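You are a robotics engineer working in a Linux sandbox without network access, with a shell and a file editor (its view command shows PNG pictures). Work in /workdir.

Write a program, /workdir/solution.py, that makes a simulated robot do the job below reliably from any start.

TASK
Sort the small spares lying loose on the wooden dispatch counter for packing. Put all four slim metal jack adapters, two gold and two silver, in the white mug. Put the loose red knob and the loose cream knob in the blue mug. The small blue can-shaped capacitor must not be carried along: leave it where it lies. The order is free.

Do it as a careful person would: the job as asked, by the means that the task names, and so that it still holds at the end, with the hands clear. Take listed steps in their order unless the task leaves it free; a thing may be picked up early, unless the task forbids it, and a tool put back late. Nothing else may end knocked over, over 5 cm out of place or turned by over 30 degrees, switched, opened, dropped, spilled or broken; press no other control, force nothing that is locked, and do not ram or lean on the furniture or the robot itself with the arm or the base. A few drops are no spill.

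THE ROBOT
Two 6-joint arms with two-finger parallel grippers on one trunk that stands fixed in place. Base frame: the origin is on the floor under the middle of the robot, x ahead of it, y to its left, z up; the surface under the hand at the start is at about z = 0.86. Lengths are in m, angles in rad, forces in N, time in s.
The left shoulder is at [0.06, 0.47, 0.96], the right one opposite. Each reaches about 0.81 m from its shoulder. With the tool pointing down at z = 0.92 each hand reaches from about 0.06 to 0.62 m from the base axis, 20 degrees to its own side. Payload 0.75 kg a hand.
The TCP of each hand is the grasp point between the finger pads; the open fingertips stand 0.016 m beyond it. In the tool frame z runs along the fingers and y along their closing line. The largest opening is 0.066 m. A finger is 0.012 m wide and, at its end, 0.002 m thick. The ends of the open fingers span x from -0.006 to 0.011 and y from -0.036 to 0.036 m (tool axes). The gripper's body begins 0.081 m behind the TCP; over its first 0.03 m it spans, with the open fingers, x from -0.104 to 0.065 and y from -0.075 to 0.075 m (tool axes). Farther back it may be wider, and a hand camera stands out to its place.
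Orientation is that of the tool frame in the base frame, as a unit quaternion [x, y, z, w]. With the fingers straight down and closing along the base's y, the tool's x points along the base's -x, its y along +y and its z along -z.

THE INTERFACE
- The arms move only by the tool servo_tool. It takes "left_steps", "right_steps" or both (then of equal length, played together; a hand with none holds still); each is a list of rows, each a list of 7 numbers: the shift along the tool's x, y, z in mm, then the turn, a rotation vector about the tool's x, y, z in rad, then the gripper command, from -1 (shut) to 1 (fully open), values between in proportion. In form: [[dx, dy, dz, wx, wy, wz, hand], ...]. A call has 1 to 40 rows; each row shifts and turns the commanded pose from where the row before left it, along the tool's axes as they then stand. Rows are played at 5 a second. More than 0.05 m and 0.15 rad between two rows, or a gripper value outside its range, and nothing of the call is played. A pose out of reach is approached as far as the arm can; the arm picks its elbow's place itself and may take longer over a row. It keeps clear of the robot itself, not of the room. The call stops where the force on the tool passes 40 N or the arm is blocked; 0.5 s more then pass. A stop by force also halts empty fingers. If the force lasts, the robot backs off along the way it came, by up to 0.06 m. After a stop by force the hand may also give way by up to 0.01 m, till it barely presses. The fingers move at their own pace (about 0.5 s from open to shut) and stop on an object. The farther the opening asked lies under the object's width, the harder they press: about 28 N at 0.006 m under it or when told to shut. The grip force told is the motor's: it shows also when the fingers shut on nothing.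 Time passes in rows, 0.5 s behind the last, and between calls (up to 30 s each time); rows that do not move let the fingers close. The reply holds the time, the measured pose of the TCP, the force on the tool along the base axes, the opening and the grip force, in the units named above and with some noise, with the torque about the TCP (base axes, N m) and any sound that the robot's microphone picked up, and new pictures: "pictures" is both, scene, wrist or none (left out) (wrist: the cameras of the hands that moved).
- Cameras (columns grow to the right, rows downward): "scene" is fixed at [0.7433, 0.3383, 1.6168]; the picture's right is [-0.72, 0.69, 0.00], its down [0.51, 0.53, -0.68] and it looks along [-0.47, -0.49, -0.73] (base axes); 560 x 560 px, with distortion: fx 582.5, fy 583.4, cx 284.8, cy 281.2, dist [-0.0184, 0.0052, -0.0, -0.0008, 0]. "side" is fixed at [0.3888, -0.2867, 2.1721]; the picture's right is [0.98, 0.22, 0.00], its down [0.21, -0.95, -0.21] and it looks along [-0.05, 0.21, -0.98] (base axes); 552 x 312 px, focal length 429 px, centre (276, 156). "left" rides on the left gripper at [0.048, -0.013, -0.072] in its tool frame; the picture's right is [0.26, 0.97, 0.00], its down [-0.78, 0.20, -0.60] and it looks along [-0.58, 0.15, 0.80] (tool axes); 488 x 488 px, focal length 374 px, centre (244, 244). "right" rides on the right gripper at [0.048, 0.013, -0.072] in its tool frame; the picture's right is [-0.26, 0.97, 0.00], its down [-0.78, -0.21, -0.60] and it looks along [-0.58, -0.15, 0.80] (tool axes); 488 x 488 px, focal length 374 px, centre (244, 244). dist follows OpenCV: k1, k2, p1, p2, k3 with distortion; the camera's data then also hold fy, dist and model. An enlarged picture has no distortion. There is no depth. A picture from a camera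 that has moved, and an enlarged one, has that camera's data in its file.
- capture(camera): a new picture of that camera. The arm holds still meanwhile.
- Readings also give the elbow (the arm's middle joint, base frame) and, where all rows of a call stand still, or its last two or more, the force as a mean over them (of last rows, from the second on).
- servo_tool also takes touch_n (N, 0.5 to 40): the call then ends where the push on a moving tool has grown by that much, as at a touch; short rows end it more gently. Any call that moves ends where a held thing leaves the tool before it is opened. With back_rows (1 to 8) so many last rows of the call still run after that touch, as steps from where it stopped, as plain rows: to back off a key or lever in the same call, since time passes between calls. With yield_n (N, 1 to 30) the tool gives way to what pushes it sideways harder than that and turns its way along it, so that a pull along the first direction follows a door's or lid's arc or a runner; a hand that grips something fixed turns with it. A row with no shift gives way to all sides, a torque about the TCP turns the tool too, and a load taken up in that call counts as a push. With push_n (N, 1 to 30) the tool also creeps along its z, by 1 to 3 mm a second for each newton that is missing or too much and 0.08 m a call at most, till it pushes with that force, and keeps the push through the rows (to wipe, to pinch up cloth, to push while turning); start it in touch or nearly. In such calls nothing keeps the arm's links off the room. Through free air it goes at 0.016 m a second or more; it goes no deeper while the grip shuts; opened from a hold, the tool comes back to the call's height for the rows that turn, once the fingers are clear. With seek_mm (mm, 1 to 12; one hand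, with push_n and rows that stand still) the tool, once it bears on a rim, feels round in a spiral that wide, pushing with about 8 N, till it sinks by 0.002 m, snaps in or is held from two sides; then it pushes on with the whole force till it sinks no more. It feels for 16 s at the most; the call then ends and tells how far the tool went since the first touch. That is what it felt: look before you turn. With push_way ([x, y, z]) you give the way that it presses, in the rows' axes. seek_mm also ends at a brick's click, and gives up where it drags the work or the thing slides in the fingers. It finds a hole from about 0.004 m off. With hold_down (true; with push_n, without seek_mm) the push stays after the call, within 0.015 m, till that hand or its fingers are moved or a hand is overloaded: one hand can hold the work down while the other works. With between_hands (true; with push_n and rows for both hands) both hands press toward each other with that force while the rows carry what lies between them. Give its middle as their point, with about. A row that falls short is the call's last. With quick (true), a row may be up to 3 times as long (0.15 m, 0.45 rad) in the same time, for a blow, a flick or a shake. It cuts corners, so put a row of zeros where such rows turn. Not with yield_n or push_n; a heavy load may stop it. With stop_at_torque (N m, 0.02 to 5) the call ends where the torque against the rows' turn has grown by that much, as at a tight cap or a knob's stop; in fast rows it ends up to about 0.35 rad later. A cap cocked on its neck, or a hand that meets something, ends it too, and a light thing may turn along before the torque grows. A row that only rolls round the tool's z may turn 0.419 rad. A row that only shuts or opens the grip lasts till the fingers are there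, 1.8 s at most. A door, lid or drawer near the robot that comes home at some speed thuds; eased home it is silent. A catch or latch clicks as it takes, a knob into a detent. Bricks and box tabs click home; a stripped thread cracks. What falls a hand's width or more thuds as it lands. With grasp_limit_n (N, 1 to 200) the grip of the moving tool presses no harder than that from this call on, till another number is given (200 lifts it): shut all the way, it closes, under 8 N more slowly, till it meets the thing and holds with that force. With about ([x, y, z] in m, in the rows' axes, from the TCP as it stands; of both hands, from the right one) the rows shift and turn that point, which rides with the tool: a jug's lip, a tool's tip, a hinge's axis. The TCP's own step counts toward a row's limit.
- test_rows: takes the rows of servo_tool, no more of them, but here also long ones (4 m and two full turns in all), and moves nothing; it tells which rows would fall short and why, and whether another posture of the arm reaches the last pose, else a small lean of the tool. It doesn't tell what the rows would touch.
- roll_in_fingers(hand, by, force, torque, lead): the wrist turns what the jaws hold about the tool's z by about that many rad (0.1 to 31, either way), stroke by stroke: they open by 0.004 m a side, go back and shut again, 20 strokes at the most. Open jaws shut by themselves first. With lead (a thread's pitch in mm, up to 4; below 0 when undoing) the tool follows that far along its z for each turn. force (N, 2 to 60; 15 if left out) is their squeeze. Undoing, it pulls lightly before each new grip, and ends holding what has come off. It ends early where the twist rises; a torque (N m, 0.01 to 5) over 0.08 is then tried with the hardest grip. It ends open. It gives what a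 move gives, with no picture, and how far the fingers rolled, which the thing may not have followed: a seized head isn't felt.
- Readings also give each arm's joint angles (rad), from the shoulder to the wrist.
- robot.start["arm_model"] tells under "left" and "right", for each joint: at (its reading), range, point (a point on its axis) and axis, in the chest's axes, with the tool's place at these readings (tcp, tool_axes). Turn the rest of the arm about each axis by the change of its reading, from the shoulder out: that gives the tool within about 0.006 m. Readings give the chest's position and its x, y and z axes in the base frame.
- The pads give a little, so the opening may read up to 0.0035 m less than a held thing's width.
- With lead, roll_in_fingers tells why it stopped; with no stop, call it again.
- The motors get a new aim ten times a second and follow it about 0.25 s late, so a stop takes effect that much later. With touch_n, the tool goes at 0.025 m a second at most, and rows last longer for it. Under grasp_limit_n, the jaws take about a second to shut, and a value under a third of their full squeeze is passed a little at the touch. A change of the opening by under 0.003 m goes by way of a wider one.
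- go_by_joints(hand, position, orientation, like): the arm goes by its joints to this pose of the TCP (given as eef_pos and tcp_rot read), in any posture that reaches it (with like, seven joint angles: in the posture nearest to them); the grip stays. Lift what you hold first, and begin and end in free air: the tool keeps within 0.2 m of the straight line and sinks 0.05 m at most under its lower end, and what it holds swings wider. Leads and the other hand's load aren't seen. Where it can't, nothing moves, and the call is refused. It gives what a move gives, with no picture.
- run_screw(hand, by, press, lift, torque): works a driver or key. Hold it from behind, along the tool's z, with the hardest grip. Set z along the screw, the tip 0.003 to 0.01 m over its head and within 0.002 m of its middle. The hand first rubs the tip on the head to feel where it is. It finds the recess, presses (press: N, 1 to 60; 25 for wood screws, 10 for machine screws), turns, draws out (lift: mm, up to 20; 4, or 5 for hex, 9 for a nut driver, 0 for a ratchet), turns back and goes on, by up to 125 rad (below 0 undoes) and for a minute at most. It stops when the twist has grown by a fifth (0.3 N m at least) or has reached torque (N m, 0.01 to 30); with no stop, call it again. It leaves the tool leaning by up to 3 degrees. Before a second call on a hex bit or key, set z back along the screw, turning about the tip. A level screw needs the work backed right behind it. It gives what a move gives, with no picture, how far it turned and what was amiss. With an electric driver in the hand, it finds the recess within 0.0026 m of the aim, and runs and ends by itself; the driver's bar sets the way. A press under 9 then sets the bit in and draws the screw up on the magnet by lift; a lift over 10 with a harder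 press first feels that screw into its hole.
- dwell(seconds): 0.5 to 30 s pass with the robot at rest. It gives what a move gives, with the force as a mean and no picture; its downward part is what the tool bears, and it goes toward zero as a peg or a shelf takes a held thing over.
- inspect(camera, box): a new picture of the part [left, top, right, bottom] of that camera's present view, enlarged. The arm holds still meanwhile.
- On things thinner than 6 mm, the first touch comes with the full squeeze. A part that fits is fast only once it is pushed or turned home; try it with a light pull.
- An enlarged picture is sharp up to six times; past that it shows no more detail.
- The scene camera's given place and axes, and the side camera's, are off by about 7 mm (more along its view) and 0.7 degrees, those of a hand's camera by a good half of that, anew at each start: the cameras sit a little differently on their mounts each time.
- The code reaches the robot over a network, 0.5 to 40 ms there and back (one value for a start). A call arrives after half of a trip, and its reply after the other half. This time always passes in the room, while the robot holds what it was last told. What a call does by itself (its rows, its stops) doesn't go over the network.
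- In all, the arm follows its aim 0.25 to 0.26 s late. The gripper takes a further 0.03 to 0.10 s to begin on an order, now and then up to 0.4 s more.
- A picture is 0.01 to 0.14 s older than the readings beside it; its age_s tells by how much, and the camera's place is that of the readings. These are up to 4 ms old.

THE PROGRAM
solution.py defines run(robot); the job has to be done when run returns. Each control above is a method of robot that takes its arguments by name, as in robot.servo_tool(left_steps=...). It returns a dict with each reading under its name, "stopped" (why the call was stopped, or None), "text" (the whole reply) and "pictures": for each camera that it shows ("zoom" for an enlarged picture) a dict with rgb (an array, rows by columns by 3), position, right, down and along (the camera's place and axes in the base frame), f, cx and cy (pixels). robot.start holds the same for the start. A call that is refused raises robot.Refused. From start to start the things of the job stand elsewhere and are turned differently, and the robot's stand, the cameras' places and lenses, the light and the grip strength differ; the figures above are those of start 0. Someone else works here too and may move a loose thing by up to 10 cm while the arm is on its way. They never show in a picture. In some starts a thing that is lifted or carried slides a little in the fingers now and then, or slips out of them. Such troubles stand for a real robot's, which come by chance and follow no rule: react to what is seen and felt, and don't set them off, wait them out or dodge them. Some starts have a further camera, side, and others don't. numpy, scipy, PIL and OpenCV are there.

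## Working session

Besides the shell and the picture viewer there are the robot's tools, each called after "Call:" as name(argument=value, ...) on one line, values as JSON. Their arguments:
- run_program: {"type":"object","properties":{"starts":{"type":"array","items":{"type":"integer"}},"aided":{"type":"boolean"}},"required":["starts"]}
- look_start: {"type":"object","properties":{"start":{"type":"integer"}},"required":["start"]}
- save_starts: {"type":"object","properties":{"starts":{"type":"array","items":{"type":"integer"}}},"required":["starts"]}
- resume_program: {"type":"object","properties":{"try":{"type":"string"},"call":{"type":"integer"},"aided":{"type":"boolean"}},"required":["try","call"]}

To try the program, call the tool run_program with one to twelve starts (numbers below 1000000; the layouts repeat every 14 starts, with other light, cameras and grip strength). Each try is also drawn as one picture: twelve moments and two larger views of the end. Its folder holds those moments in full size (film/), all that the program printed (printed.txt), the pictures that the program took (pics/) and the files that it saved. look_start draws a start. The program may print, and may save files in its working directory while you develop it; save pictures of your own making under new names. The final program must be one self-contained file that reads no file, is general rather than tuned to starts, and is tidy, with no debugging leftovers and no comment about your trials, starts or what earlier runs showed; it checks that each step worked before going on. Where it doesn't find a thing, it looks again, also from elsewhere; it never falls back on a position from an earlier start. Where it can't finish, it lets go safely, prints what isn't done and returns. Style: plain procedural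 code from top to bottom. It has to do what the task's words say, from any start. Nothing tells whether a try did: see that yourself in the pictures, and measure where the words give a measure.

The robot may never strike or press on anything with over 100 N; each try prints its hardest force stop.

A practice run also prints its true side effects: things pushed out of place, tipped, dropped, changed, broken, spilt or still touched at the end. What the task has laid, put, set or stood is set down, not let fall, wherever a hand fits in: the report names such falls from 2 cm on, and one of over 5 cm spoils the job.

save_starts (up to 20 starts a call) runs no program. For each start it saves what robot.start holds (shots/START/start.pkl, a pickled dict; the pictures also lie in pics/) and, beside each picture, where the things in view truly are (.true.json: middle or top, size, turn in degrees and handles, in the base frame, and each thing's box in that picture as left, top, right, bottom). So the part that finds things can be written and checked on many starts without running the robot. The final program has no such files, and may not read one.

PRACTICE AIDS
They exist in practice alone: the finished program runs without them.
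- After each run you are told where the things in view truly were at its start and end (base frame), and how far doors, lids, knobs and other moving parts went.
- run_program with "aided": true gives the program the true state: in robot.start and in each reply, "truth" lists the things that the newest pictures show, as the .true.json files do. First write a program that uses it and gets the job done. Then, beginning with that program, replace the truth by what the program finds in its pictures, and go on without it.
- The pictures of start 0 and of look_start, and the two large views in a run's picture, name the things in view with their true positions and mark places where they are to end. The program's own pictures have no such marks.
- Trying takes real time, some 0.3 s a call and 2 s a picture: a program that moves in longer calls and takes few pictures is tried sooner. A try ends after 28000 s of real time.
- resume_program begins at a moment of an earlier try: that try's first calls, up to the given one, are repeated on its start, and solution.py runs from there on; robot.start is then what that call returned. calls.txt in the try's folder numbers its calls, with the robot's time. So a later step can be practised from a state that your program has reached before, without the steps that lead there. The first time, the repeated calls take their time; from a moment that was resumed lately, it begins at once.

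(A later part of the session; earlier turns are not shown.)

```bash
cd /workdir; cat src/40_find.py src/45_plan.py
```

```text
# ---------------------------------------------------------------- finding things

def disc(radius):
    return cv2.getStructuringElement(cv2.MORPH_ELLIPSE, (2 * round(radius / CELL) + 1,) * 2)


def correlate(layer, kernel):
    return cv2.filter2D(layer.astype(np.float32), -1, kernel.astype(np.float32), borderType=cv2.BORDER_CONSTANT)


def peak(scores):
    return np.unravel_index(np.argmax(scores), scores.shape)


def rim_scores(views, grid):
    """How well a mug's bright rim fits about each of the grid's points, from -1 to 1."""
    _, _, bright, _, seen = top_view(views, grid)
    ridge = seen * np.clip((bright - blur(bright, seen, 3)) / 0.1, -1, 1)
    ring = abs(norm(STENCIL) - MUG_RADIUS + MUG_WALL / 2) < 0.0008
    return correlate(ridge, ring) / np.maximum(correlate(seen, ring), 0.35 * ring.sum())


def handle_way(views, place):
    """The direction in which the handle of the mug at this place stands out."""
    ways = heading(np.radians(np.arange(0, 360, 3)))
    arc = np.linspace(-1.0, 1.0, 9)[:, None]
    bows = place + ways[:, None] * (MUG_RADIUS + 0.031 * np.cos(arc)) + UP * (0.028 * np.sin(arc) - 0.045)
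    pale = np.maximum(-top_view(views, bows, [{"place": place, "handle": 0 * UP}])[0], 0).mean(axis=1)
    return ways[np.argmax(pale - 0.4 * (np.roll(pale, 6) + np.roll(pale, -6)))]


def find_mugs(views):
    """The mugs by colour, each with the middle of its rim and its handle's direction."""
    grid = level_grid(MUG_HEIGHT)
    scores, mugs = rim_scores(views, grid), {}
    while scores.max() > 0.65 and len(mugs) < 2:
        place = grid[peak(scores)]
        red = top_view(views, level_grid(0.01, place - 0.02, place + 0.02))[0].mean()
        mugs.setdefault("blue" if red < -0.3 else "white", {"place": place, "handle": handle_way(views, place)})
        scores[norm(grid - place) < 1.8 * MUG_RADIUS] = 0
    return mugs


def footprint(kind, way):
    """The cells that a knob, or an adapter with its pin pointing this way, covers about its grip point."""
    if kind == "knob":
        return norm(STENCIL) < 0.0135
    along, across = STENCIL @ way, abs(STENCIL @ np.cross(UP, way))
    return (abs(along) < 0.0145) & (across < 0.0062) | (along > 0) & (along < 0.0435) & (across < 0.0032)


def spare_name(kind, red, yellow, bright):
    """Which spare has this shape and these colours. The blue capacitor and wooden things are none."""
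    if np.mean(red + yellow < -1.0) > 0.25:
        return None
    red, yellow, bright = np.median([red, yellow, bright], axis=1)
    if kind == "knob":
        return "red knob" if red > 0.45 else "cream knob" if -0.25 < red < -0.04 and bright > 0 else None
    return "gold adapter" if yellow > 0.18 + max(red, 0) / 2 else "silver adapter" if -0.3 < red < -0.06 else None


def find_spares(views, mugs, least, low=AREA_LOW, high=AREA_HIGH):
    """The spares in this part of the counter whose outline fits by at least this share, the clearest first."""
    grid = level_grid(0.006, low, high)
    *colours, unlike, seen = top_view(views, grid, mugs.values())
    framed = np.pad(np.where(seen, unlike, 1), 40, constant_values=1)
    small = seen * cv2.morphologyEx(framed, cv2.MORPH_TOPHAT, disc(0.019))[40:-40, 40:-40]
    shapes = [("knob", heading(0.0))] + [("adapter", way) for way in heading(np.radians(np.arange(0, 360, 5)))]
    scores, best = np.zeros_like(small), np.zeros(small.shape, int)
    for index, shape in enumerate(shapes):
        inside = footprint(*shape)
        around = abs(CELL * ndimage.distance_transform_edt(~inside) - 0.0055) < 0.0025
        score = correlate(small, inside / inside.sum() - around / around.sum())
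        best[score > scores] = index
        scores = np.maximum(scores, score)
    spares = []
    while scores.max() > least:
        cell = peak(scores)
        kind, way = shapes[best[cell]]
        cells = (cell + STENCIL[footprint(kind, way)][:, :2] / CELL).T
        name = spare_name(kind, *(ndimage.map_coordinates(layer, cells, order=0) for layer in colours))
        if name:
            place = np.r_[grid[cell][:2], COUNTER_Z + KINDS[kind]["grip"]]
            spares.append({"name": name, "kind": kind, "place": place, "way": way, "score": scores[cell]})
        for along in (0, 0.02 * (kind == "adapter")):
            scores[norm(grid - grid[cell] - along * way) < 0.026] = 0
    return spares


def map_counter(views, mugs, spares):
    """How tall the things on the counter are, mugs and spares aside, and how far each cell is from the front edge."""
    grid = level_grid(0.006)
    red, yellow, _, unlike, seen = top_view(views, grid, mugs.values())
    taken = ~seen | (cv2.GaussianBlur(unlike, (0, 0), 2) > np.where(red > 0.02, 0.2, 0.5))
    bare = ndimage.binary_opening(~taken, iterations=6)
    slope, front = stats.siegelslopes(*grid[bare.argmax(axis=0), np.arange(bare.shape[1])][bare.any(axis=0)][::5, :2].T)
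    inland = grid[..., 0] - front - slope * grid[..., 1]
    taken &= (inland > 0.004) & ~cover([spare_points(spare) for spare in spares], 0.005)
    taken = ndimage.binary_fill_holes(cv2.morphologyEx(taken.astype(np.uint8), cv2.MORPH_OPEN, disc(0.007)))
    labels, count = ndimage.label(taken)
    blobs = np.arange(count + 1)
    standing = taken & (ndimage.sum(taken, labels, blobs)[labels] * CELL ** 2 > 0.001)
    wooden = (ndimage.mean(seen & (abs(red - 0.12) < 0.12) & (abs(yellow - 0.1) < 0.15), labels, blobs) > 0.5)[labels]
    heights = np.where(taken & wooden, 0.08, 0.025 * taken)
    for height in (0.03, 0.045, 0.06):
        grid = level_grid(height)
        for view in views:
            standing &= sample(view, view["clear"] & (view["layers"][..., 3] == 0), grid) < 0.99
        heights[standing & ~wooden] = height + 0.015
    return heights, inland


def cover(solids, margin=0.0):
    """The cells of the counter's map under convex solids with these corners."""
    covered = np.zeros(np.round((AREA_HIGH - AREA_LOW) / CELL).astype(int), np.uint8)
    for points in solids:
        cv2.fillConvexPoly(covered, cv2.convexHull(np.round((points[:, :2] - AREA_LOW) / CELL)[:, ::-1].astype(np.int32)), 1)
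    return cv2.dilate(covered, disc(margin)) > 0


# ---------------------------------------------------------------- planning

def obstacle_tops(job, spare):
    """The height of everything on the counter but this spare. What lies beyond the farthest thing is off limits."""
    grid = level_grid(0)
    tops = np.maximum(job["heights"], 0.02 * cover([spare_points(other) for other in job["spares"] if other is not spare], 0.002))
    for mug in job["mugs"].values():
        apart = norm((grid - mug["place"])[..., :2])
        tops[cover(mug_points(mug)[1:])] = MUG_HEIGHT - 0.01
        tops[apart < MUG_RADIUS] = MUG_HEIGHT
        tops[apart < MUG_RADIUS - MUG_WALL] = 0.03
    tops[grid[..., 0] > max(thing["place"][0] for thing in [spare, *job["mugs"].values()]) + 0.075] = 0.4
    return (COUNTER_Z + tops).astype(np.float32)


def placed(points, places, frames):
    """Points on the hand in the base frame, for many poses."""
    return places[:, None] + points @ frames.transpose(0, 2, 1)


def look_up(layer, points):
    cells = np.clip(np.round((points[..., :2] - AREA_LOW) / CELL).astype(int), 0, np.array(layer.shape) - 1)
    return layer[cells[..., 0], cells[..., 1]]


def overlap(tops, points, margin):
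    """How far each set of points would have to rise to stay this far beside what is taller."""
    return (look_up(cv2.dilate(tops, disc(margin)), points) - points[..., 2]).max(axis=-1)


def crowding(tops, points, places, frames):
    """The cost of coming near to things, for many poses. The hand's upper parts keep more distance."""
    upper = np.clip(-points[:, 2:] / 0.06, 0, 1) * UP
    points, cost = placed(points, places, frames), 0
    for margin, weight in ((0.001, 10), (0.005, 2), (0.012, 0.5)):
        depth = overlap(tops, points - margin * upper, margin)
        cost = cost + weight * (np.clip(depth / 0.004, 0, 1) + np.clip(depth / 0.02, 0, 4))
    return cost


def combinations(*choices):
    return [values.ravel() for values in np.meshgrid(*choices)]


def plan_grasp(job, arm, spare, tops):
    """The cost of the best grasp of the spare with this arm, and its pose."""
    kind, is_knob = KINDS[spare["kind"]], spare["kind"] == "knob"
    turn, skew, lean, pitch = combinations(range(0, 360, 20) if is_knob else (0, 180), 0 if is_knob else range(-30, 31, 10),
                                           range(-28, 29, 4), range(-52, 53, 4))
    yaw = np.degrees(np.arctan2(spare["way"][1], spare["way"][0])) + turn + skew
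    frames = Rotation.from_euler("ZXY", np.column_stack([yaw, lean, pitch]), degrees=True).as_matrix() @ FINGERS_DOWN
    places = spare["place"] - frames @ GRIP
    sunk = COUNTER_Z + kind["tips"] - places[:, 2] - (frames[:, 2] @ np.vstack(finger_points(kind["gap"])).T).min(axis=1)
    places += frames[:, :, 2] * (np.maximum(sunk, 0) / frames[:, 2, 2])[:, None]
    costs = (skew / 15) ** 2 + (lean / 10) ** 2 + (pitch / 30) ** 2
    for place, frame in job["failed grasps"]:
        costs += 4 * (norm(places - place) < 0.03) * (frames[:, :, 1] @ frame[:, 1] > 0.8)
    tilts, rolls = lean_and_roll(arm, spare["place"], frames)
    fit = (stretch(arm, places + HOVER * UP, frames) < REACH) & (abs(rolls) < MAX_ROLL) & (tilts[:, 0] > -0.35)
    if not fit.any():
        return np.inf, None
    places, frames = places[fit], frames[fit]
    costs = (costs + 0.05 * rolls ** 2)[fit] + crowding(tops, hand_points(kind["gap"]), places, frames)
    return costs.min(), (places[np.argmin(costs)], frames[np.argmin(costs)])


def plan_release(arm, load, gap, mug, tops):
    """The cost of the best pose that holds this load deep in the mug with room to open to this gap, and the pose."""
    tilt, aside, roll, short = combinations(range(0, 61, 5), (-20, -10, 0, 10, 20), range(-150, 151, 25), (-0.006, 0, 0.006, 0.014))
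    frames = np.array([hand_frame(arm, mug["place"], angles[:2], angles[2]) for angles in np.radians([tilt, aside, roll]).T])
    places = mug["place"] - short[:, None] * bearing(arm, mug["place"])[:, 0] - frames @ load.mean(axis=0)
    hand = hand_points(gap)
    height = overlap(tops, placed(np.vstack([hand, load]), places, frames), 0.004) + 0.003
    places += height[:, None] * UP
    spread = norm((placed(load, places, frames) - mug["place"])[..., :2]).max(axis=1)
    hanging = np.maximum(-(frames[:, 2] @ hand.T).min(axis=1) - TIP, 0)
    costs = (height / 0.01 + (tilt / 45) ** 2 + (aside / 20) ** 2 + (frames[:, 2, 1] / 0.3) ** 2 + hanging / 0.02
             + (np.maximum(spread - 0.022, 0) / 0.006) ** 2)
    costs[(height > -0.002) | (stretch(arm, places + 2 * HOVER * UP, frames) > REACH)] = np.inf
    return costs.min(), (places[np.argmin(costs)], frames[np.argmin(costs)])


def plan_set_down(job, arm, grasp, tops):
    """A pose that puts the load on a bare part of the counter, where both hands reach it."""
    places = level_grid(grasp[0][2] - COUNTER_Z, step=0.015).reshape(-1, 3)
    frames = np.array([bearing(arm, place) for place in places]) @ bearing(arm, grasp[0]).T @ grasp[1]
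    room = CELL * ndimage.distance_transform_edt((tops < COUNTER_Z + 0.005) & (job["inland"] > 0))
    room = look_up(room, placed(arm["load"], places, frames)).min(axis=1)
    far = np.max([norm(places - either["shoulder"]) for either in job["arms"]], axis=0)
    costs = 20 * far - 150 * np.minimum(room, 0.04) + crowding(tops, hand_points(0.04), places, frames)
    costs[stretch(arm, places + HOVER * UP, frames) > REACH] = np.inf
    return places[np.argmin(costs)], frames[np.argmin(costs)]


def plan_move(job, spare, tops):
    """The best arm for the spare, its grasp and its pose in the mug, or None where there is no safe way.

    The pose in the mug is None where the spare is better passed on to the other hand.
    """
    kind, options = KINDS[spare["kind"]], []
    for arm, other in (job["arms"], job["arms"][::-1]):
        cost, grasp = plan_grasp(job, arm, spare, tops)
        if cost < MAX_COST:
            task = (spare_points(spare) - grasp[0]) @ grasp[1], kind["loose"], job["mugs"][kind["mug"]], tops
            own_cost, release = plan_release(arm, *task)
            options += [(cost + own_cost, arm, grasp, release), (cost + plan_release(other, *task)[0] + 4, arm, grasp, None)]
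    options = [option for option in options if option[0] < MAX_COST]
    return min(options, key=lambda option: option[0])[1:] if options else None
```

```bash
cd /workdir; cat src/50_move.py src/55_check.py src/60_job.py tools/devwrap.py tools/build.sh
```

```text
# ---------------------------------------------------------------- moving

def follow(job, arm, poses, speed=0.2, rest=0):
    """Takes the hand from where it is through these true poses. Tells whether nothing stopped it."""
    grip = float(np.clip(2 * arm["gap"] / WIDE_OPEN - 1, -1, 1))
    (place, frame), joints, rows = read_pose(job["reply"], arm), read_joints(job["reply"], arm), []
    for true_place, true_frame in poses:
        joints = inverse(arm, true_place - arm["error"][6:9], true_frame, joints)
        goal, goal_frame, _ = forward(arm, joints - arm["error"][:6])
        turn = rotvec(frame.T @ goal_frame)
        count = int(max(norm(goal - place) / (speed / 5), norm(turn) / 0.148)) + 1
        for _ in range(count):
            rows.append([*(1000 * (goal - place) @ frame / count).tolist(), *(turn / count).tolist(), grip])
            frame = frame @ rot(turn / count)
        place = goal
    rows += [[0, 0, 0, 0, 0, 0, grip]] * rest
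    for first in range(0, len(rows), 40):
        job["reply"] = job["robot"].servo_tool(**{arm["name"] + "_steps": rows[first:first + 40]})
        if job["reply"]["stopped"]:
            return False
    return True


def set_gap(job, arm, gap):
    arm["gap"] = gap
    follow(job, arm, [], rest=4)


def read_gap(job, arm):
    return job["reply"][arm["name"] + "_finger_gap"]


def take_view(job, arm):
    view = make_view(arm, {**job["reply"], **job["robot"].capture(camera=arm["name"])})
    if "wood" in arm:
        add_layers(view)
    return view


def line(arm, start, goal):
    """Poses along a straight line, all in reach, that roll the way round which the wrist allows."""
    (lean0, roll0), (lean1, roll1) = lean_and_roll(arm, *start), lean_and_roll(arm, *goal)
    swing = rotvec(bearing(arm, start[0]).T @ bearing(arm, goal[0]))[2]
    count = int(max(norm(goal[0] - start[0]) / 0.03, norm([roll1 - roll0 + swing, *(lean1 - lean0)]) / 0.125)) + 1
    poses = []
    for share in np.arange(1, count + 1) / count:
        place = start[0] + share * (goal[0] - start[0])
        frame = hand_frame(arm, place, lean0 + share * (lean1 - lean0), roll0 + share * (roll1 - roll0))
        poses.append((place, within_reach(arm, place, frame)))
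    return poses


def above(arm, place, frame):
    """The pose over this one at which the hand and its load pass over everything on the counter."""
    points = np.vstack([hand_points(arm["gap"]), arm["load"]])
    for _ in range(3):
        place = np.r_[place[:2], max(place[2], SAFE_Z - (points @ frame[2]).min())]
        frame = within_reach(arm, place, frame)
    return place, frame


def lift(job, arm):
    """Raises the hand straight up to the travelling height. Tells whether it got there."""
    for _ in range(4):
        pose = hand_pose(job["reply"], arm)
        top = above(arm, *pose)
        if top[0][2] - pose[0][2] < 0.012:
            return True
        follow(job, arm, line(arm, pose, (top[0] + 0.012 * UP, top[1])), speed=0.1)
    return False


def travel(job, arm, place, frame, around=None):
    """Goes over the things on the counter to, or to above, this pose. It passes in front of the place `around`."""
    if not lift(job, arm):
        return False
    poses = line(arm, hand_pose(job["reply"], arm), above(arm, place, frame))
    if around is not None:
        for point, _ in poses[:-1]:
            if abs(point[1] - around[1]) < 0.085:
                point[0] = min(point[0], around[0] - np.sqrt(0.085 ** 2 - (point[1] - around[1]) ** 2))
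    return follow(job, arm, [above(arm, *pose) for pose in poses], rest=1)


def lower(job, arm, place, frame, height):
    """Comes straight down to this height over the pose."""
    top = above(arm, place, frame)
    way = line(arm, hand_pose(job["reply"], arm), top) + line(arm, top, (place + height * UP, frame))
    return follow(job, arm, way, speed=0.1)


def settle(job, arm, place, tolerance):
    """Takes the last of the way down in small steps, each made up for the arm's lag. Tells whether it got there.

    The wrist takes up what is amiss sideways, so that shoulder and elbow keep moving one way against their friction.
    """
    for _ in range(10):
        now, frame = hand_pose(job["reply"], arm)
        aside, over = norm((place - now)[:2]), now[2] - place[2]
        if aside < 0.002 and abs(over) < tolerance:
            return True
        step = np.r_[(place - now)[:2], -min(over, 0.001 + 0.75 * over, 0.02 if aside < 0.003 else 0.002)]
        swing = step - UP * (step @ frame[:, 2]) / frame[2, 2]
        if not follow(job, arm, [(now + step, rot(np.cross(frame[:, 2], swing) / HAND_LENGTH) @ frame)], speed=0.05):
            return False
    return norm(place - hand_pose(job["reply"], arm)[0]) < tolerance + 0.003


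def park(job, arm):
    place = np.array([0.27, 0.5 * arm["side"], 1.04])
    if norm((hand_pose(job["reply"], arm)[0] - place)[:2]) > 0.05:
        travel(job, arm, place, hand_frame(arm, place, (0, 0), 0))


def make_room(job, arm):
    for other in job["arms"]:
        if other is not arm:
            park(job, other)


# ---------------------------------------------------------------- looking and checking

def survey(job, number):
    """Looks over the counter, from other places each time, and maps it. Tells whether both mugs were found."""
    views, angle = [], 2.4 * number
    shift = min(number, 1) * np.array([-0.015, 0.04 * np.cos(angle), 0, 0, 12 * np.sin(angle)])
    for arm in job["arms"]:
        make_room(job, arm)
        arm["gap"] = WIDE_OPEN
        for x, y, z, tilt, roll in LOOKOUTS + shift:
            place = np.array([x, y * arm["side"], z])
            travel(job, arm, place, hand_frame(arm, place, (np.radians(tilt), 0), np.radians(roll) * arm["side"]))
            views.append(take_view(job, arm))
    job["calibrated"] = job["calibrated"] or calibrate(job["arms"], views)
    job["mugs"] = find_mugs(views) if job["calibrated"] else {}
    if len(job["mugs"]) < 2:
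        return False
    job["spares"] = [spare for spare in find_spares(views, job["mugs"], 0.45)
                     if spare["score"] > 0.62 or number > 1 and job["to do"][spare["name"]] > 0]
    job["heights"], job["inland"] = map_counter(views, job["mugs"], job["spares"])
    return True


def still_there(job, arm, spare):
    """Whether the hand's camera shows the spare where it is about to be gripped."""
    *_, unlike, seen = top_view([take_view(job, arm)], spare["place"] + STENCIL)
    inside = footprint(spare["kind"], spare["way"]) & (norm(STENCIL) < 0.014) & seen
    return unlike[inside].sum() >= 0.35 * inside.sum()


def holds(job, arm, thinnest=0.002, thickest=0.04):
    return arm["gap"] == 0 and thinnest < read_gap(job, arm) < thickest


def check_mug(view, mug):
    """How far this view shows the mug's rim from where it was found. None where it isn't there."""
    grid = level_grid(MUG_HEIGHT, mug["place"] - 0.06, mug["place"] + 0.06)
    scores = rim_scores([view], grid) * (norm(grid - mug["place"]) < 0.008)
    return grid[peak(scores)] - mug["place"] if scores.max() > 0.4 else None


def look_into(job, arm, mug):
    """The colours of the mug's floor, seen from above. None where the mug isn't there."""
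    arm["gap"] = WIDE_OPEN
    travel(job, arm, mug["place"], hand_frame(arm, mug["place"], (0.55, -0.3 * arm["side"]), 2.6 * arm["side"]))
    view = take_view(job, arm)
    shift = check_mug(view, mug)
    if shift is None:
        return None
    floor = mug["place"] + shift + STENCIL - (MUG_HEIGHT - 0.017) * UP
    return cv2.GaussianBlur(sample(view, view["colours"], floor), (0, 0), 2.5)


def arrived(before, after):
    """Whether something has come to lie on a mug's floor between two looks."""
    if after is None:
        return False
    change = (after - before)[norm(STENCIL) < 0.028]
    return np.mean(norm((change - np.median(change, axis=0)) / [0.08, 0.1, 0.3]) > 1) > 0.04


# ---------------------------------------------------------------- the job

def let_go(job, arm, gap):
    set_gap(job, arm, gap)
    arm["load"] = NO_LOAD
    lift(job, arm)


def pick_up(job, arm, spare, grasp):
    """Grips the spare and lifts it. Tells whether the hand has it."""
    arm["gap"] = gap = KINDS[spare["kind"]]["gap"]
    if (travel(job, arm, *grasp) and lower(job, arm, *grasp, HOVER) and still_there(job, arm, spare)
            and settle(job, arm, grasp[0], 0.0012)):
        set_gap(job, arm, 0)
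    if holds(job, arm, *KINDS[spare["kind"]]["held"]):
        place, frame = hand_pose(job["reply"], arm)
        arm["load"] = (spare_points(spare) - place) @ frame
        lift(job, arm)
        if holds(job, arm):
            return True
    job["failed grasps"].append(grasp)
    let_go(job, arm, gap)
    return False


def put_in(job, arm, spare, mug, release):
    """Lowers the spare into the mug and opens the fingers there. Tells whether it was in them until then."""
    place, frame = release
    wrong = next(other for other in job["mugs"].values() if other is not mug)
    if not travel(job, arm, mug["place"] - frame @ [0.005, 0, 0.095], frame, around=wrong["place"]):
        return False
    shift = check_mug(take_view(job, arm), mug)
    if (shift is None or not holds(job, arm) or not lower(job, arm, place + shift, frame, 2 * HOVER)
            or not settle(job, arm, place + shift, 0.003) or not holds(job, arm)):
        return False
    let_go(job, arm, KINDS[spare["kind"]]["loose"])
    return True


def set_down(job, arm, spare, grasp, tops):
    """Lays the spare on the counter where both hands reach it. Tells whether it was in the fingers until then."""
    place, frame = plan_set_down(job, arm, grasp, tops)
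    laid = (travel(job, arm, place, frame) and lower(job, arm, place, frame, HOVER)
            and settle(job, arm, place, 0.0012) and holds(job, arm))
    let_go(job, arm, KINDS[spare["kind"]]["gap"])
    turn = frame @ grasp[1].T
    spare.update(place=place + turn @ (spare["place"] - grasp[0]), way=turn @ spare["way"])
    return laid


def sort_spare(job, spare):
    """Brings one spare to its mug, or to the other hand. Tells whether all went as the map of the counter says."""
    mug, tops = job["mugs"][KINDS[spare["kind"]]["mug"]], obstacle_tops(job, spare)
    plan = plan_move(job, spare, tops)
    if plan is None:
        return True
    arm, grasp, release = plan
    make_room(job, arm)
    if release is None:
        return pick_up(job, arm, spare, grasp) and set_down(job, arm, spare, grasp, tops)
    if mug.get("seen by") is not arm:
        mug["seen by"], mug["floor"] = arm, look_into(job, arm, mug)
    if mug["floor"] is None or not pick_up(job, arm, spare, grasp):
        return False
    released = put_in(job, arm, spare, mug, release)
    if holds(job, arm):
        set_down(job, arm, spare, grasp, tops)
        return False
    arm["load"] = NO_LOAD
    lift(job, arm)
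    before, mug["floor"] = mug["floor"], look_into(job, arm, mug)
    if not arrived(before, mug["floor"]):
        return False
    job["to do"][spare["name"]] -= 1
    job["spares"] = [other for other in job["spares"] if other is not spare]
    return released


def sort_spares(job):
    """Goes twice through the spares on the map, for those passed on or hemmed in, until the map fails."""
    for _ in range(2):
        for spare in job["spares"]:
            if not sort_spare(job, spare):
                return False
    return True


def run(robot):
    job = {"robot": robot, "reply": robot.start, "arms": [make_arm(robot.start, name) for name in ("left", "right")],
           "calibrated": False, "to do": dict(SPARES), "failed grasps": []}
    idle = 0
    for number in range(MAX_SURVEYS):
        left = sum(job["to do"].values())
        if survey(job, number) and sort_spares(job) and max(job["to do"].values()) <= 0:
            break
        idle = idle + 1 if sum(job["to do"].values()) == left else 0
        if idle == MAX_IDLE_SURVEYS:
            break
    for arm in job["arms"]:
        park(job, arm)
    for name, count in job["to do"].items():
        if count > 0:
            print(f"Not done: {count} x {name} not seen to arrive in its mug.")


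import pickle as _pickle, time as _time, traceback as _tb
_run = run
_OUT = []
def _say(*a):
    _OUT.append('[%d t=%s] ' % (len(_SPY.log) - 1, next(r['time_s'] for _, _, r in _SPY.log[::-1] if 'time_s' in r)) + ' '.join(str(x) for x in a))
class _Spy:
    def __init__(self, robot):
        self._r = robot; self.start = robot.start; self.Refused = robot.Refused
        self.log = [('start', {}, self._pack(robot.start))]
    def _pack(self, r):
        r = dict(r); r['pictures'] = {k: dict(p, rgb=cv2.imencode('.png', np.asarray(p['rgb']))[1]) for k, p in r.get('pictures', {}).items()}
        return r
    def __getattr__(self, name):
        def call(**k):
            r = getattr(self._r, name)(**k); self.log.append((name, k, self._pack(r)))
            extra = [l for l in r['text'].split('\n') if not l.startswith(('left_', 'right_', 'time_s', 'left joints', 'right joints', 'truth', 'chest', 'taken')) and 'times; it has' not in l]
            if extra: _say('   TEXT', extra)
            return r
        return call
def _mm(v): return None if v is None else (np.asarray(v) * 1000).round(1)
def _ang(arm, p): return None if p is None else np.degrees(np.hstack(lean_and_roll(arm, *p))).round().astype(int)
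def _sp(s): return '%s(%d,%d,%d)%.2f' % (s['name'].split()[0], *(s['place'][:2] * 1000).round(), np.degrees(np.arctan2(s['way'][1], s['way'][0])), s['score'])
def _wrap(name, show):
    if name not in globals(): return
    f = globals()[name]
    def g(*a, **k):
        n = len(_SPY.log); r = f(*a, **k); _say(name, show(r, len(_SPY.log) - n, *a)); return r
    globals()[name] = g
_wrap('find_spares', lambda r, n, *a: ' '.join(_sp(s) for s in r))
_wrap('find_mugs', lambda r, n, *a: {c: (_mm(m['place'][:2]).tolist(), round(np.degrees(np.arctan2(m['handle'][1], m['handle'][0])))) for c, m in r.items()})
_wrap('calibrate', lambda r, n, arms, v: (r, _pickle.dump([(a['error'], a['wood']) for a in arms], open('cal.pkl', 'wb'))))
_wrap('plan_move', lambda r, n, job, s, t: r and '%s %s grasp %s release %s' % (_sp(s), r[0]['name'], _ang(r[0], r[1]), _ang(r[0], r[2])))
_wrap('settle', lambda r, n, job, arm, p, *a: '%s n=%d err %s' % (r, n, _mm(hand_pose(job['reply'], arm)[0] - p)))
_wrap('pick_up', lambda r, n, job, arm, *a: (r, read_gap(job, arm)))
_wrap('check_mug', lambda r, n, *a: _mm(r))
for _n in ('put_in', 'still_there', 'set_down'): _wrap(_n, lambda r, n, *a: r)
def _chg(a, b):
    if a is None or b is None: return None
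    c = (b - a)[norm(STENCIL) < 0.028]; e = norm((c - np.median(c, axis=0)) / [0.08, 0.1, 0.3]); _FLOORS.append((len(_SPY.log), a, b))
    return round(np.mean(e > 1), 3), round(np.percentile(e, 95), 2)
_FLOORS = []; _JOB = []
_wrap('arrived', lambda r, n, a, b: (r, _chg(a, b)))
_wrap('survey', lambda r, n, job, k: (r, k, _JOB.append(job)))
def _revisit():
    job = _JOB[0]
    for m in job['mugs'].values():
        if 'seen by' in m:
            make_room(job, m['seen by']); _say('nochange', _chg(m['floor'], look_into(job, m['seen by'], m)))
    for arm in job['arms']: park(job, arm)
def run(robot):
    global _SPY
    np.set_printoptions(precision=4, suppress=True, linewidth=200, legacy='1.25')
    _SPY = _Spy(robot); t = _time.time()
    try:
        _run(_SPY); _say('END'); _revisit()
    except Exception:
        print(_tb.format_exc()); raise
    finally:
        _pickle.dump(_SPY.log, open('log.pkl', 'wb'))
        _pickle.dump(_FLOORS, open('floors.pkl', 'wb'))
        _say('real', round(_time.time() - t), 'cpu', round(_time.process_time()))
        open('dev.txt', 'w').write('\n'.join(_OUT) + '\n')
#!/bin/bash
cd /workdir; cat src/*.py > solution.py; [ "$1" = dev ] && cat tools/devwrap.py >> solution.py; python3 -m py_compile solution.py; rm -rf __pycache__; wc -l solution.py
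```

```bash
cd /workdir; cat runs/008_start58/dev.txt
```

```text
[30 t=49.5] calibrate (True, None)
[30 t=49.5] find_mugs {'blue': ([560.0, 76.0], -81), 'white': ([579.0, -273.0], 156)}
[30 t=49.5] find_spares gold(420,-36,-135)0.90 silver(480,-180,145)0.82 cream(485,40,0)0.78 silver(403,-236,-5)0.78 red(535,-141,0)0.69 gold(428,-322,10)0.66
[30 t=49.5] survey (True, 0, None)
[30 t=49.5] plan_move gold(420,-36,-135)0.90 right grasp [ 0  0 -5] release [35  0  0]
[32 t=62.5] check_mug [-2.  0.  0.]
[35 t=70.6] still_there True
[37 t=72.4] settle True n=2 err [-0.2  0.6  0.7]
[40 t=77.4] pick_up (True, 0.0116)
[42 t=80.1] check_mug [-1.  0.  0.]
[47 t=85.9] settle True n=4 err [ 0.3 -0.2 -0.1]
[50 t=90.3] put_in True
[52 t=95.7] check_mug [-1. -1.  0.]
[52 t=95.7] arrived (True, (0.496, 7.37))
[52 t=95.7] plan_move silver(480,-180,145)0.82 right grasp [  0   0 -69] release [35  0  0]
[55 t=102.5] still_there True
[59 t=106.0] settle True n=4 err [ 0.3 -0.   1.1]
[62 t=111.0] pick_up (True, 0.0112)
[64 t=113.7] check_mug [-1.  0.  0.]
[69 t=120.0] settle True n=4 err [ 0.1  0.3 -0.1]
[72 t=124.2] put_in True
[74 t=129.6] check_mug [-1. -1.  0.]
[74 t=129.6] arrived (True, (0.668, 6.35))
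[74 t=129.6] plan_move cream(485,40,0)0.78 left grasp [ 8  9 45] release [30  0  0]
[77 t=139.3] check_mug [0. 0. 0.]
[80 t=145.7] still_there True
[83 t=148.2] settle True n=3 err [-0.5  0.3 -0.8]
[86 t=153.5] pick_up (True, 0.0254)
[88 t=155.4] check_mug [0. 1. 0.]
[93 t=161.3] settle True n=4 err [-0.2  0.4  1.8]
[95 t=164.6] put_in True
[97 t=169.5] check_mug [0. 1. 0.]
[97 t=169.5] arrived (True, (0.122, 1.23))
[97 t=169.5] plan_move silver(403,-236,-5)0.78 right grasp [  0   0 -39] release [ 20 -10 150]
[101 t=179.7] still_there True
[111 t=187.3] settle True n=10 err [ 0.4 -0.   1.5]
[113 t=191.4]    TEXT ['stopped in row 10 (right hand): the held thing left the tool; the commanded pose is now the measured one']
[115 t=195.2] pick_up (False, 0.026)
[145 t=245.5] find_mugs {'blue': ([560.0, 77.0], -84), 'white': ([579.0, -274.0], 159)}
[145 t=245.5] find_spares silver(400,-239,0)0.75 gold(428,-322,10)0.68 red(534,-140,0)0.67
[145 t=245.5] survey (True, 1, None)
[145 t=245.5] plan_move silver(400,-239,0)0.75 right grasp [  0   0 146] release [35  0  0]
[147 t=252.2] check_mug [-2.  0.  0.]
[151 t=264.8] still_there True
[161 t=272.8] settle True n=10 err [0.1 0.2 1.6]
[162 t=273.6]    TEXT ['stops so far: 1, the hardest at 42 N', 'stopped in row 1 (right hand): the force on the tool passed its limit at 42 N (the readings are from after the stop); the commanded pose is now the measured one']
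[163 t=276.1]    TEXT ['stops so far: 1, the hardest at 42 N']
[163 t=276.1] pick_up (True, 0.0116)
[164 t=281.5]    TEXT ['stops so far: 1, the hardest at 42 N']
[165 t=281.5] check_mug [0. 1. 0.]
[166 t=283.3]    TEXT ['stops so far: 1, the hardest at 42 N']
[167 t=284.4]    TEXT ['stops so far: 1, the hardest at 42 N']
[168 t=285.6]    TEXT ['stops so far: 1, the hardest at 42 N']
[169 t=286.5]    TEXT ['stops so far: 1, the hardest at 42 N']
[170 t=287.3]    TEXT ['stops so far: 1, the hardest at 42 N']
[170 t=287.3] settle True n=4 err [ 0.7 -0.8 -1.6]
[171 t=289.2]    TEXT ['stops so far: 1, the hardest at 42 N']
[172 t=291.0]    TEXT ['stops so far: 1, the hardest at 42 N']
[172 t=291.0] put_in True
[173 t=296.1]    TEXT ['stops so far: 1, the hardest at 42 N']
[174 t=296.1] check_mug [-1.  1.  0.]
[174 t=296.1] arrived (True, (0.361, 3.95))
[174 t=296.1] plan_move gold(428,-322,10)0.68 right grasp [-10 -10 -13] release [  15   10 -150]
[175 t=301.6]    TEXT ['stops so far: 1, the hardest at 42 N']
[176 t=304.0]    TEXT ['stops so far: 1, the hardest at 42 N']
[177 t=304.0] still_there True
[178 t=305.2]    TEXT ['stops so far: 1, the hardest at 42 N']
[179 t=305.9]    TEXT ['stops so far: 1, the hardest at 42 N']
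[180 t=306.6]    TEXT ['stops so far: 1, the hardest at 42 N']
[181 t=307.4]    TEXT ['stops so far: 1, the hardest at 42 N']
[182 t=308.1]    TEXT ['stops so far: 1, the hardest at 42 N']
[183 t=308.9]    TEXT ['stops so far: 1, the hardest at 42 N']
[184 t=309.6]    TEXT ['stops so far: 1, the hardest at 42 N']
[185 t=310.3]    TEXT ['stops so far: 1, the hardest at 42 N']
[186 t=311.1]    TEXT ['stops so far: 1, the hardest at 42 N']
[187 t=311.8]    TEXT ['stops so far: 1, the hardest at 42 N']
[187 t=311.8] settle True n=10 err [-0.1  0.5  1.8]
[188 t=313.4]    TEXT ['stops so far: 1, the hardest at 42 N']
[189 t=316.1]    TEXT ['stops so far: 1, the hardest at 42 N', 'stopped in row 10 (right hand): the held thing left the tool; the commanded pose is now the measured one']
[190 t=317.4]    TEXT ['stops so far: 1, the hardest at 42 N']
[191 t=319.4]    TEXT ['stops so far: 1, the hardest at 42 N']
[191 t=319.4] pick_up (False, 0.0262)
[192 t=321.9]    TEXT ['stops so far: 1, the hardest at 42 N']
[193 t=325.5]    TEXT ['stops so far: 1, the hardest at 42 N']
[195 t=327.9]    TEXT ['stops so far: 1, the hardest at 42 N']
[197 t=330.9]    TEXT ['stops so far: 1, the hardest at 42 N']
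[199 t=332.9]    TEXT ['stops so far: 1, the hardest at 42 N']
[201 t=337.5]    TEXT ['stops so far: 1, the hardest at 42 N']
[203 t=342.0]    TEXT ['stops so far: 1, the hardest at 42 N']
[205 t=344.0]    TEXT ['stops so far: 1, the hardest at 42 N']
[207 t=347.8]    TEXT ['stops so far: 1, the hardest at 42 N']
[208 t=351.3]    TEXT ['stops so far: 1, the hardest at 42 N']
[210 t=353.8]    TEXT ['stops so far: 1, the hardest at 42 N']
[212 t=356.8]    TEXT ['stops so far: 1, the hardest at 42 N']
[214 t=358.8]    TEXT ['stops so far: 1, the hardest at 42 N']
[216 t=363.4]    TEXT ['stops so far: 1, the hardest at 42 N']
[218 t=367.8]    TEXT ['stops so far: 1, the hardest at 42 N']
[220 t=369.9]    TEXT ['stops so far: 1, the hardest at 42 N']
[221 t=369.9] find_mugs {'blue': ([560.0, 76.0], -81), 'white': ([579.0, -273.0], 156)}
[221 t=369.9] find_spares red(534,-141,0)0.70 gold(430,-331,10)0.65 silver(392,-487,5)0.45
[221 t=369.9] survey (True, 2, None)
[221 t=369.9] plan_move red(534,-141,0)0.70 right grasp [4 0 5] release None
[222 t=378.1]    TEXT ['stops so far: 1, the hardest at 42 N']
[223 t=380.5]    TEXT ['stops so far: 1, the hardest at 42 N']
[224 t=380.5] still_there True
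[225 t=381.3]    TEXT ['stops so far: 1, the hardest at 42 N']
[226 t=382.2]    TEXT ['stops so far: 1, the hardest at 42 N']
[227 t=383.0]    TEXT ['stops so far: 1, the hardest at 42 N']
[227 t=383.0] settle True n=3 err [-0.5 -0.1  0.6]
[228 t=384.5]    TEXT ['stops so far: 1, the hardest at 42 N']
[229 t=387.1]    TEXT ['stops so far: 1, the hardest at 42 N']
[230 t=388.0]    TEXT ['stops so far: 1, the hardest at 42 N']
[230 t=388.0] pick_up (True, 0.0256)
[231 t=390.5]    TEXT ['stops so far: 1, the hardest at 42 N']
[232 t=393.1]    TEXT ['stops so far: 1, the hardest at 42 N']
[233 t=394.0]    TEXT ['stops so far: 1, the hardest at 42 N']
[234 t=394.7]    TEXT ['stops so far: 1, the hardest at 42 N']
[234 t=394.7] settle True n=2 err [-0.2 -1.  -1.1]
[235 t=396.3]    TEXT ['stops so far: 1, the hardest at 42 N']
[236 t=398.8]    TEXT ['stops so far: 1, the hardest at 42 N']
[237 t=399.8]    TEXT ['stops so far: 1, the hardest at 42 N']
[237 t=399.8] set_down True
[237 t=399.8] plan_move gold(430,-331,10)0.65 right grasp [ 10 -38 144] release [ 15 -10 -74]
[238 t=406.5]    TEXT ['stops so far: 1, the hardest at 42 N']
[239 t=406.5] check_mug [-1. -1.  0.]
[240 t=415.1]    TEXT ['stops so far: 1, the hardest at 42 N']
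[241 t=416.5]    TEXT ['stops so far: 1, the hardest at 42 N']
[242 t=418.8]    TEXT ['stops so far: 1, the hardest at 42 N']
[243 t=418.8] still_there True
[244 t=420.0]    TEXT ['stops so far: 1, the hardest at 42 N']
[245 t=420.8]    TEXT ['stops so far: 1, the hardest at 42 N']
[246 t=421.5]    TEXT ['stops so far: 1, the hardest at 42 N']
[247 t=422.3]    TEXT ['stops so far: 1, the hardest at 42 N']
[248 t=423.0]    TEXT ['stops so far: 1, the hardest at 42 N']
[249 t=423.7]    TEXT ['stops so far: 1, the hardest at 42 N']
[250 t=424.5]    TEXT ['stops so far: 1, the hardest at 42 N']
[251 t=425.2]    TEXT ['stops so far: 1, the hardest at 42 N']
[252 t=426.0]    TEXT ['stops so far: 1, the hardest at 42 N']
[253 t=426.7]    TEXT ['stops so far: 1, the hardest at 42 N']
[253 t=426.7] settle True n=10 err [0.2 0.5 1.5]
[254 t=428.2]    TEXT ['stops so far: 1, the hardest at 42 N']
[255 t=430.8]    TEXT ['stops so far: 1, the hardest at 42 N']
[256 t=431.7]    TEXT ['stops so far: 1, the hardest at 42 N']
[256 t=431.7] pick_up (True, 0.0111)
[257 t=438.9]    TEXT ['stops so far: 1, the hardest at 42 N']
[258 t=438.9] check_mug [0. 0. 0.]
[259 t=441.1]    TEXT ['stops so far: 1, the hardest at 42 N']
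[260 t=442.1]    TEXT ['stops so far: 1, the hardest at 42 N']
[261 t=443.2]    TEXT ['stops so far: 1, the hardest at 42 N']
[262 t=443.9]    TEXT ['stops so far: 1, the hardest at 42 N']
[262 t=443.9] settle True n=3 err [0.6 0.1 1.6]
[263 t=445.5]    TEXT ['stops so far: 1, the hardest at 42 N']
[264 t=447.2]    TEXT ['stops so far: 1, the hardest at 42 N']
[264 t=447.2] put_in True
[265 t=450.4]    TEXT ['stops so far: 1, the hardest at 42 N']
[266 t=450.4] check_mug [-2. -1.  0.]
[266 t=450.4] arrived (True, (0.432, 6.1))
[266 t=450.4] plan_move red(379,3,21)0.70 left grasp [ 0  0 -3] release [30  0  0]
[267 t=455.8]    TEXT ['stops so far: 1, the hardest at 42 N']
[268 t=460.2]    TEXT ['stops so far: 1, the hardest at 42 N']
[269 t=460.2] check_mug [-1.  0.  0.]
[270 t=465.8]    TEXT ['stops so far: 1, the hardest at 42 N']
[271 t=468.1]    TEXT ['stops so far: 1, the hardest at 42 N']
[272 t=468.1] still_there True
[273 t=469.1]    TEXT ['stops so far: 1, the hardest at 42 N']
[274 t=469.9]    TEXT ['stops so far: 1, the hardest at 42 N']
[274 t=469.9] settle True n=2 err [-0.3 -0.   0.9]
[275 t=471.4]    TEXT ['stops so far: 1, the hardest at 42 N']
[276 t=473.9]    TEXT ['stops so far: 1, the hardest at 42 N']
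[277 t=474.9]    TEXT ['stops so far: 1, the hardest at 42 N']
[277 t=474.9] pick_up (True, 0.0182)
[278 t=476.8]    TEXT ['stops so far: 1, the hardest at 42 N']
[279 t=476.8] check_mug [0. 1. 0.]
[280 t=478.4]    TEXT ['stops so far: 1, the hardest at 42 N']
[281 t=479.6]    TEXT ['stops so far: 1, the hardest at 42 N']
[282 t=480.9]    TEXT ['stops so far: 1, the hardest at 42 N']
[283 t=482.1]    TEXT ['stops so far: 1, the hardest at 42 N']
[284 t=482.8]    TEXT ['stops so far: 1, the hardest at 42 N']
[284 t=482.8] settle True n=4 err [-0.1  0.2  0.8]
[285 t=484.3]    TEXT ['stops so far: 1, the hardest at 42 N']
[286 t=486.1]    TEXT ['stops so far: 1, the hardest at 42 N']
[286 t=486.1] put_in True
[287 t=491.0]    TEXT ['stops so far: 1, the hardest at 42 N']
[288 t=491.0] check_mug [-1.  0.  0.]
[288 t=491.0] arrived (True, (0.507, 10.68))
[289 t=495.5]    TEXT ['stops so far: 1, the hardest at 42 N']
[289 t=495.5] END
[290 t=499.8]    TEXT ['stops so far: 1, the hardest at 42 N']
[291 t=499.8] check_mug [0. 0. 0.]
[291 t=499.8] nochange (0.087, 1.14)
[292 t=504.2]    TEXT ['stops so far: 1, the hardest at 42 N']
[293 t=508.6]    TEXT ['stops so far: 1, the hardest at 42 N']
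[294 t=508.6] check_mug [-1. -1.  0.]
[294 t=508.6] nochange (0.03, 0.87)
[295 t=513.0]    TEXT ['stops so far: 1, the hardest at 42 N']
[295 t=513.0] real 1077 cpu 29
```

```bash
cd /workdir; for s in 57 59 60 61 62 63 65; do echo "== $s"; grep -E "TEXT|False|None|nochange|survey|find_spares|real" runs/008_start$s/dev.txt | grep -v calibrate; grep arrived runs/008_start$s/dev.txt | sed 's/.*arrived//' | tr '\n' ' '; echo; done
```

```text
== 57
[30 t=48.4] find_spares gold(391,-254,29)0.85 gold(474,-224,-90)0.82 red(372,5,0)0.82 cream(554,47,0)0.78 silver(328,-195,50)0.76 silver(475,-320,-170)0.72
[30 t=48.4] survey (True, 0, None)
[100 t=177.4] plan_move cream(554,47,0)0.78 left grasp [ 20  -3 -20] release None
[191 t=323.7] nochange (0.0, 0.51)
[193 t=325.9] nochange (0.005, 0.62)
[195 t=331.1] real 853 cpu 18
 (True, (0.58, 7.93))  (True, (0.722, 7.5))  (True, (0.396, 8.62))  (True, (0.665, 6.66))  (True, (0.166, 2.31))  (True, (0.148, 1.37)) 
== 59
[30 t=48.9] find_spares gold(346,-128,-50)0.86 silver(392,-66,45)0.83 cream(468,-21,0)0.82 silver(344,-296,20)0.79 gold(346,-220,0)0.76 red(442,-195,0)0.74
[30 t=48.9] survey (True, 0, None)
[156 t=288.0] nochange (0.016, 0.88)
[158 t=290.2] nochange (0.131, 1.28)
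[160 t=295.5] real 773 cpu 18
 (True, (0.452, 7.7))  (True, (0.67, 7.61))  (True, (0.222, 2.54))  (True, (0.59, 6.05))  (True, (0.588, 6.83))  (True, (0.703, 10.65)) 
== 60
[30 t=48.8] find_spares gold(449,-139,-59)0.86 gold(458,-204,-19)0.85 red(350,-84,0)0.81 silver(403,-146,-105)0.80 silver(339,-259,100)0.77 cream(467,96,0)0.76 silver(722,260,180)0.51
[30 t=48.8] survey (True, 0, None)
[56 t=104.6] still_there False
[59 t=109.1] pick_up (False, 0.026)
[89 t=159.0] find_spares red(351,-83,0)0.83 gold(410,-233,-24)0.81 silver(339,-257,100)0.81 silver(403,-146,-105)0.79 cream(467,96,0)0.76
[89 t=159.0] survey (True, 1, None)
[197 t=350.9] nochange (0.0, 0.54)
[200 t=359.4] nochange (0.009, 0.76)
[201 t=363.6] real 869 cpu 23
 (True, (0.44, 7.32))  (True, (0.319, 9.47))  (True, (0.685, 8.33))  (True, (0.652, 5.83))  (True, (0.524, 4.56))  (True, (0.301, 1.92)) 
== 61
[30 t=48.6] find_spares gold(336,-295,59)0.85 gold(365,-198,29)0.81 silver(415,-289,-30)0.79 red(448,-149,0)0.78 cream(422,107,0)0.75 silver(388,-52,-55)0.75
[30 t=48.6] survey (True, 0, None)
[118 t=217.0] still_there False
[120 t=220.5] pick_up (False, 0.0375)
[149 t=266.4] find_spares silver(388,-51,-55)0.78 cream(348,149,0)0.76
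[149 t=266.4] survey (True, 1, None)
[196 t=360.1] nochange (0.031, 0.9)
[199 t=369.0] nochange (0.0, 0.6)
[200 t=373.4] real 932 cpu 24
 (True, (0.431, 8.04))  (True, (0.82, 6.44))  (True, (0.785, 6.31))  (True, (0.6, 8.44))  (True, (0.654, 8.21))  (True, (0.486, 2.25)) 
== 62
[30 t=49.1] find_spares gold(469,-176,-114)0.89 silver(359,-314,-109)0.85 gold(327,-248,90)0.84 red(466,-37,0)0.81 silver(372,-117,75)0.81 cream(419,126,0)0.76
[30 t=49.1] survey (True, 0, None)
[164 t=283.1] nochange (0.031, 0.87)
[166 t=285.3] nochange (0.0, 0.54)
[168 t=290.6] real 723 cpu 18
 (True, (0.402, 7.07))  (True, (0.423, 2.44))  (True, (0.474, 7.64))  (True, (0.305, 8.97))  (True, (0.391, 8.12))  (True, (0.543, 5.62)) 
== 63
[30 t=48.4] find_spares gold(380,-167,55)0.91 gold(553,-112,-149)0.84 red(434,121,0)0.83 silver(374,-41,70)0.81 silver(470,-158,155)0.81 cream(377,125,0)0.76
[30 t=48.4] survey (True, 0, None)
[100 t=181.0] still_there False
[102 t=184.9] pick_up (False, 0.0259)
[132 t=235.9] find_spares silver(395,-127,70)0.84 silver(470,-158,155)0.83 cream(377,125,0)0.76
[132 t=235.9] survey (True, 1, None)
[199 t=355.8] nochange (0.08, 1.1)
[202 t=364.6] nochange (0.0, 0.64)
[203 t=368.8] real 942 cpu 23
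 (True, (0.506, 8.43))  (True, (0.635, 6.6))  (True, (0.322, 9.33))  (True, (0.604, 9.38))  (True, (0.766, 9.53))  (True, (0.505, 5.83)) 
== 65
[30 t=49.8] find_spares gold(402,-16,-90)0.88 silver(395,-134,115)0.79 silver(490,-287,170)0.78 red(467,-177,0)0.77 gold(331,-182,0)0.71 cream(330,-33,0)0.64 silver(724,254,175)0.46
[30 t=49.8] survey (True, 0, None)
[93 t=170.3] plan_move red(467,-177,0)0.77 right grasp [  0   0 -16] release None
[182 t=326.5] nochange (0.139, 1.28)
[185 t=335.3] nochange (0.004, 0.79)
[186 t=339.6] real 807 cpu 19
 (True, (0.481, 7.48))  (True, (0.603, 4.39))  (True, (0.697, 4.75))  (True, (0.402, 8.35))  (True, (0.373, 1.96))  (True, (0.658, 11.09)) 
```

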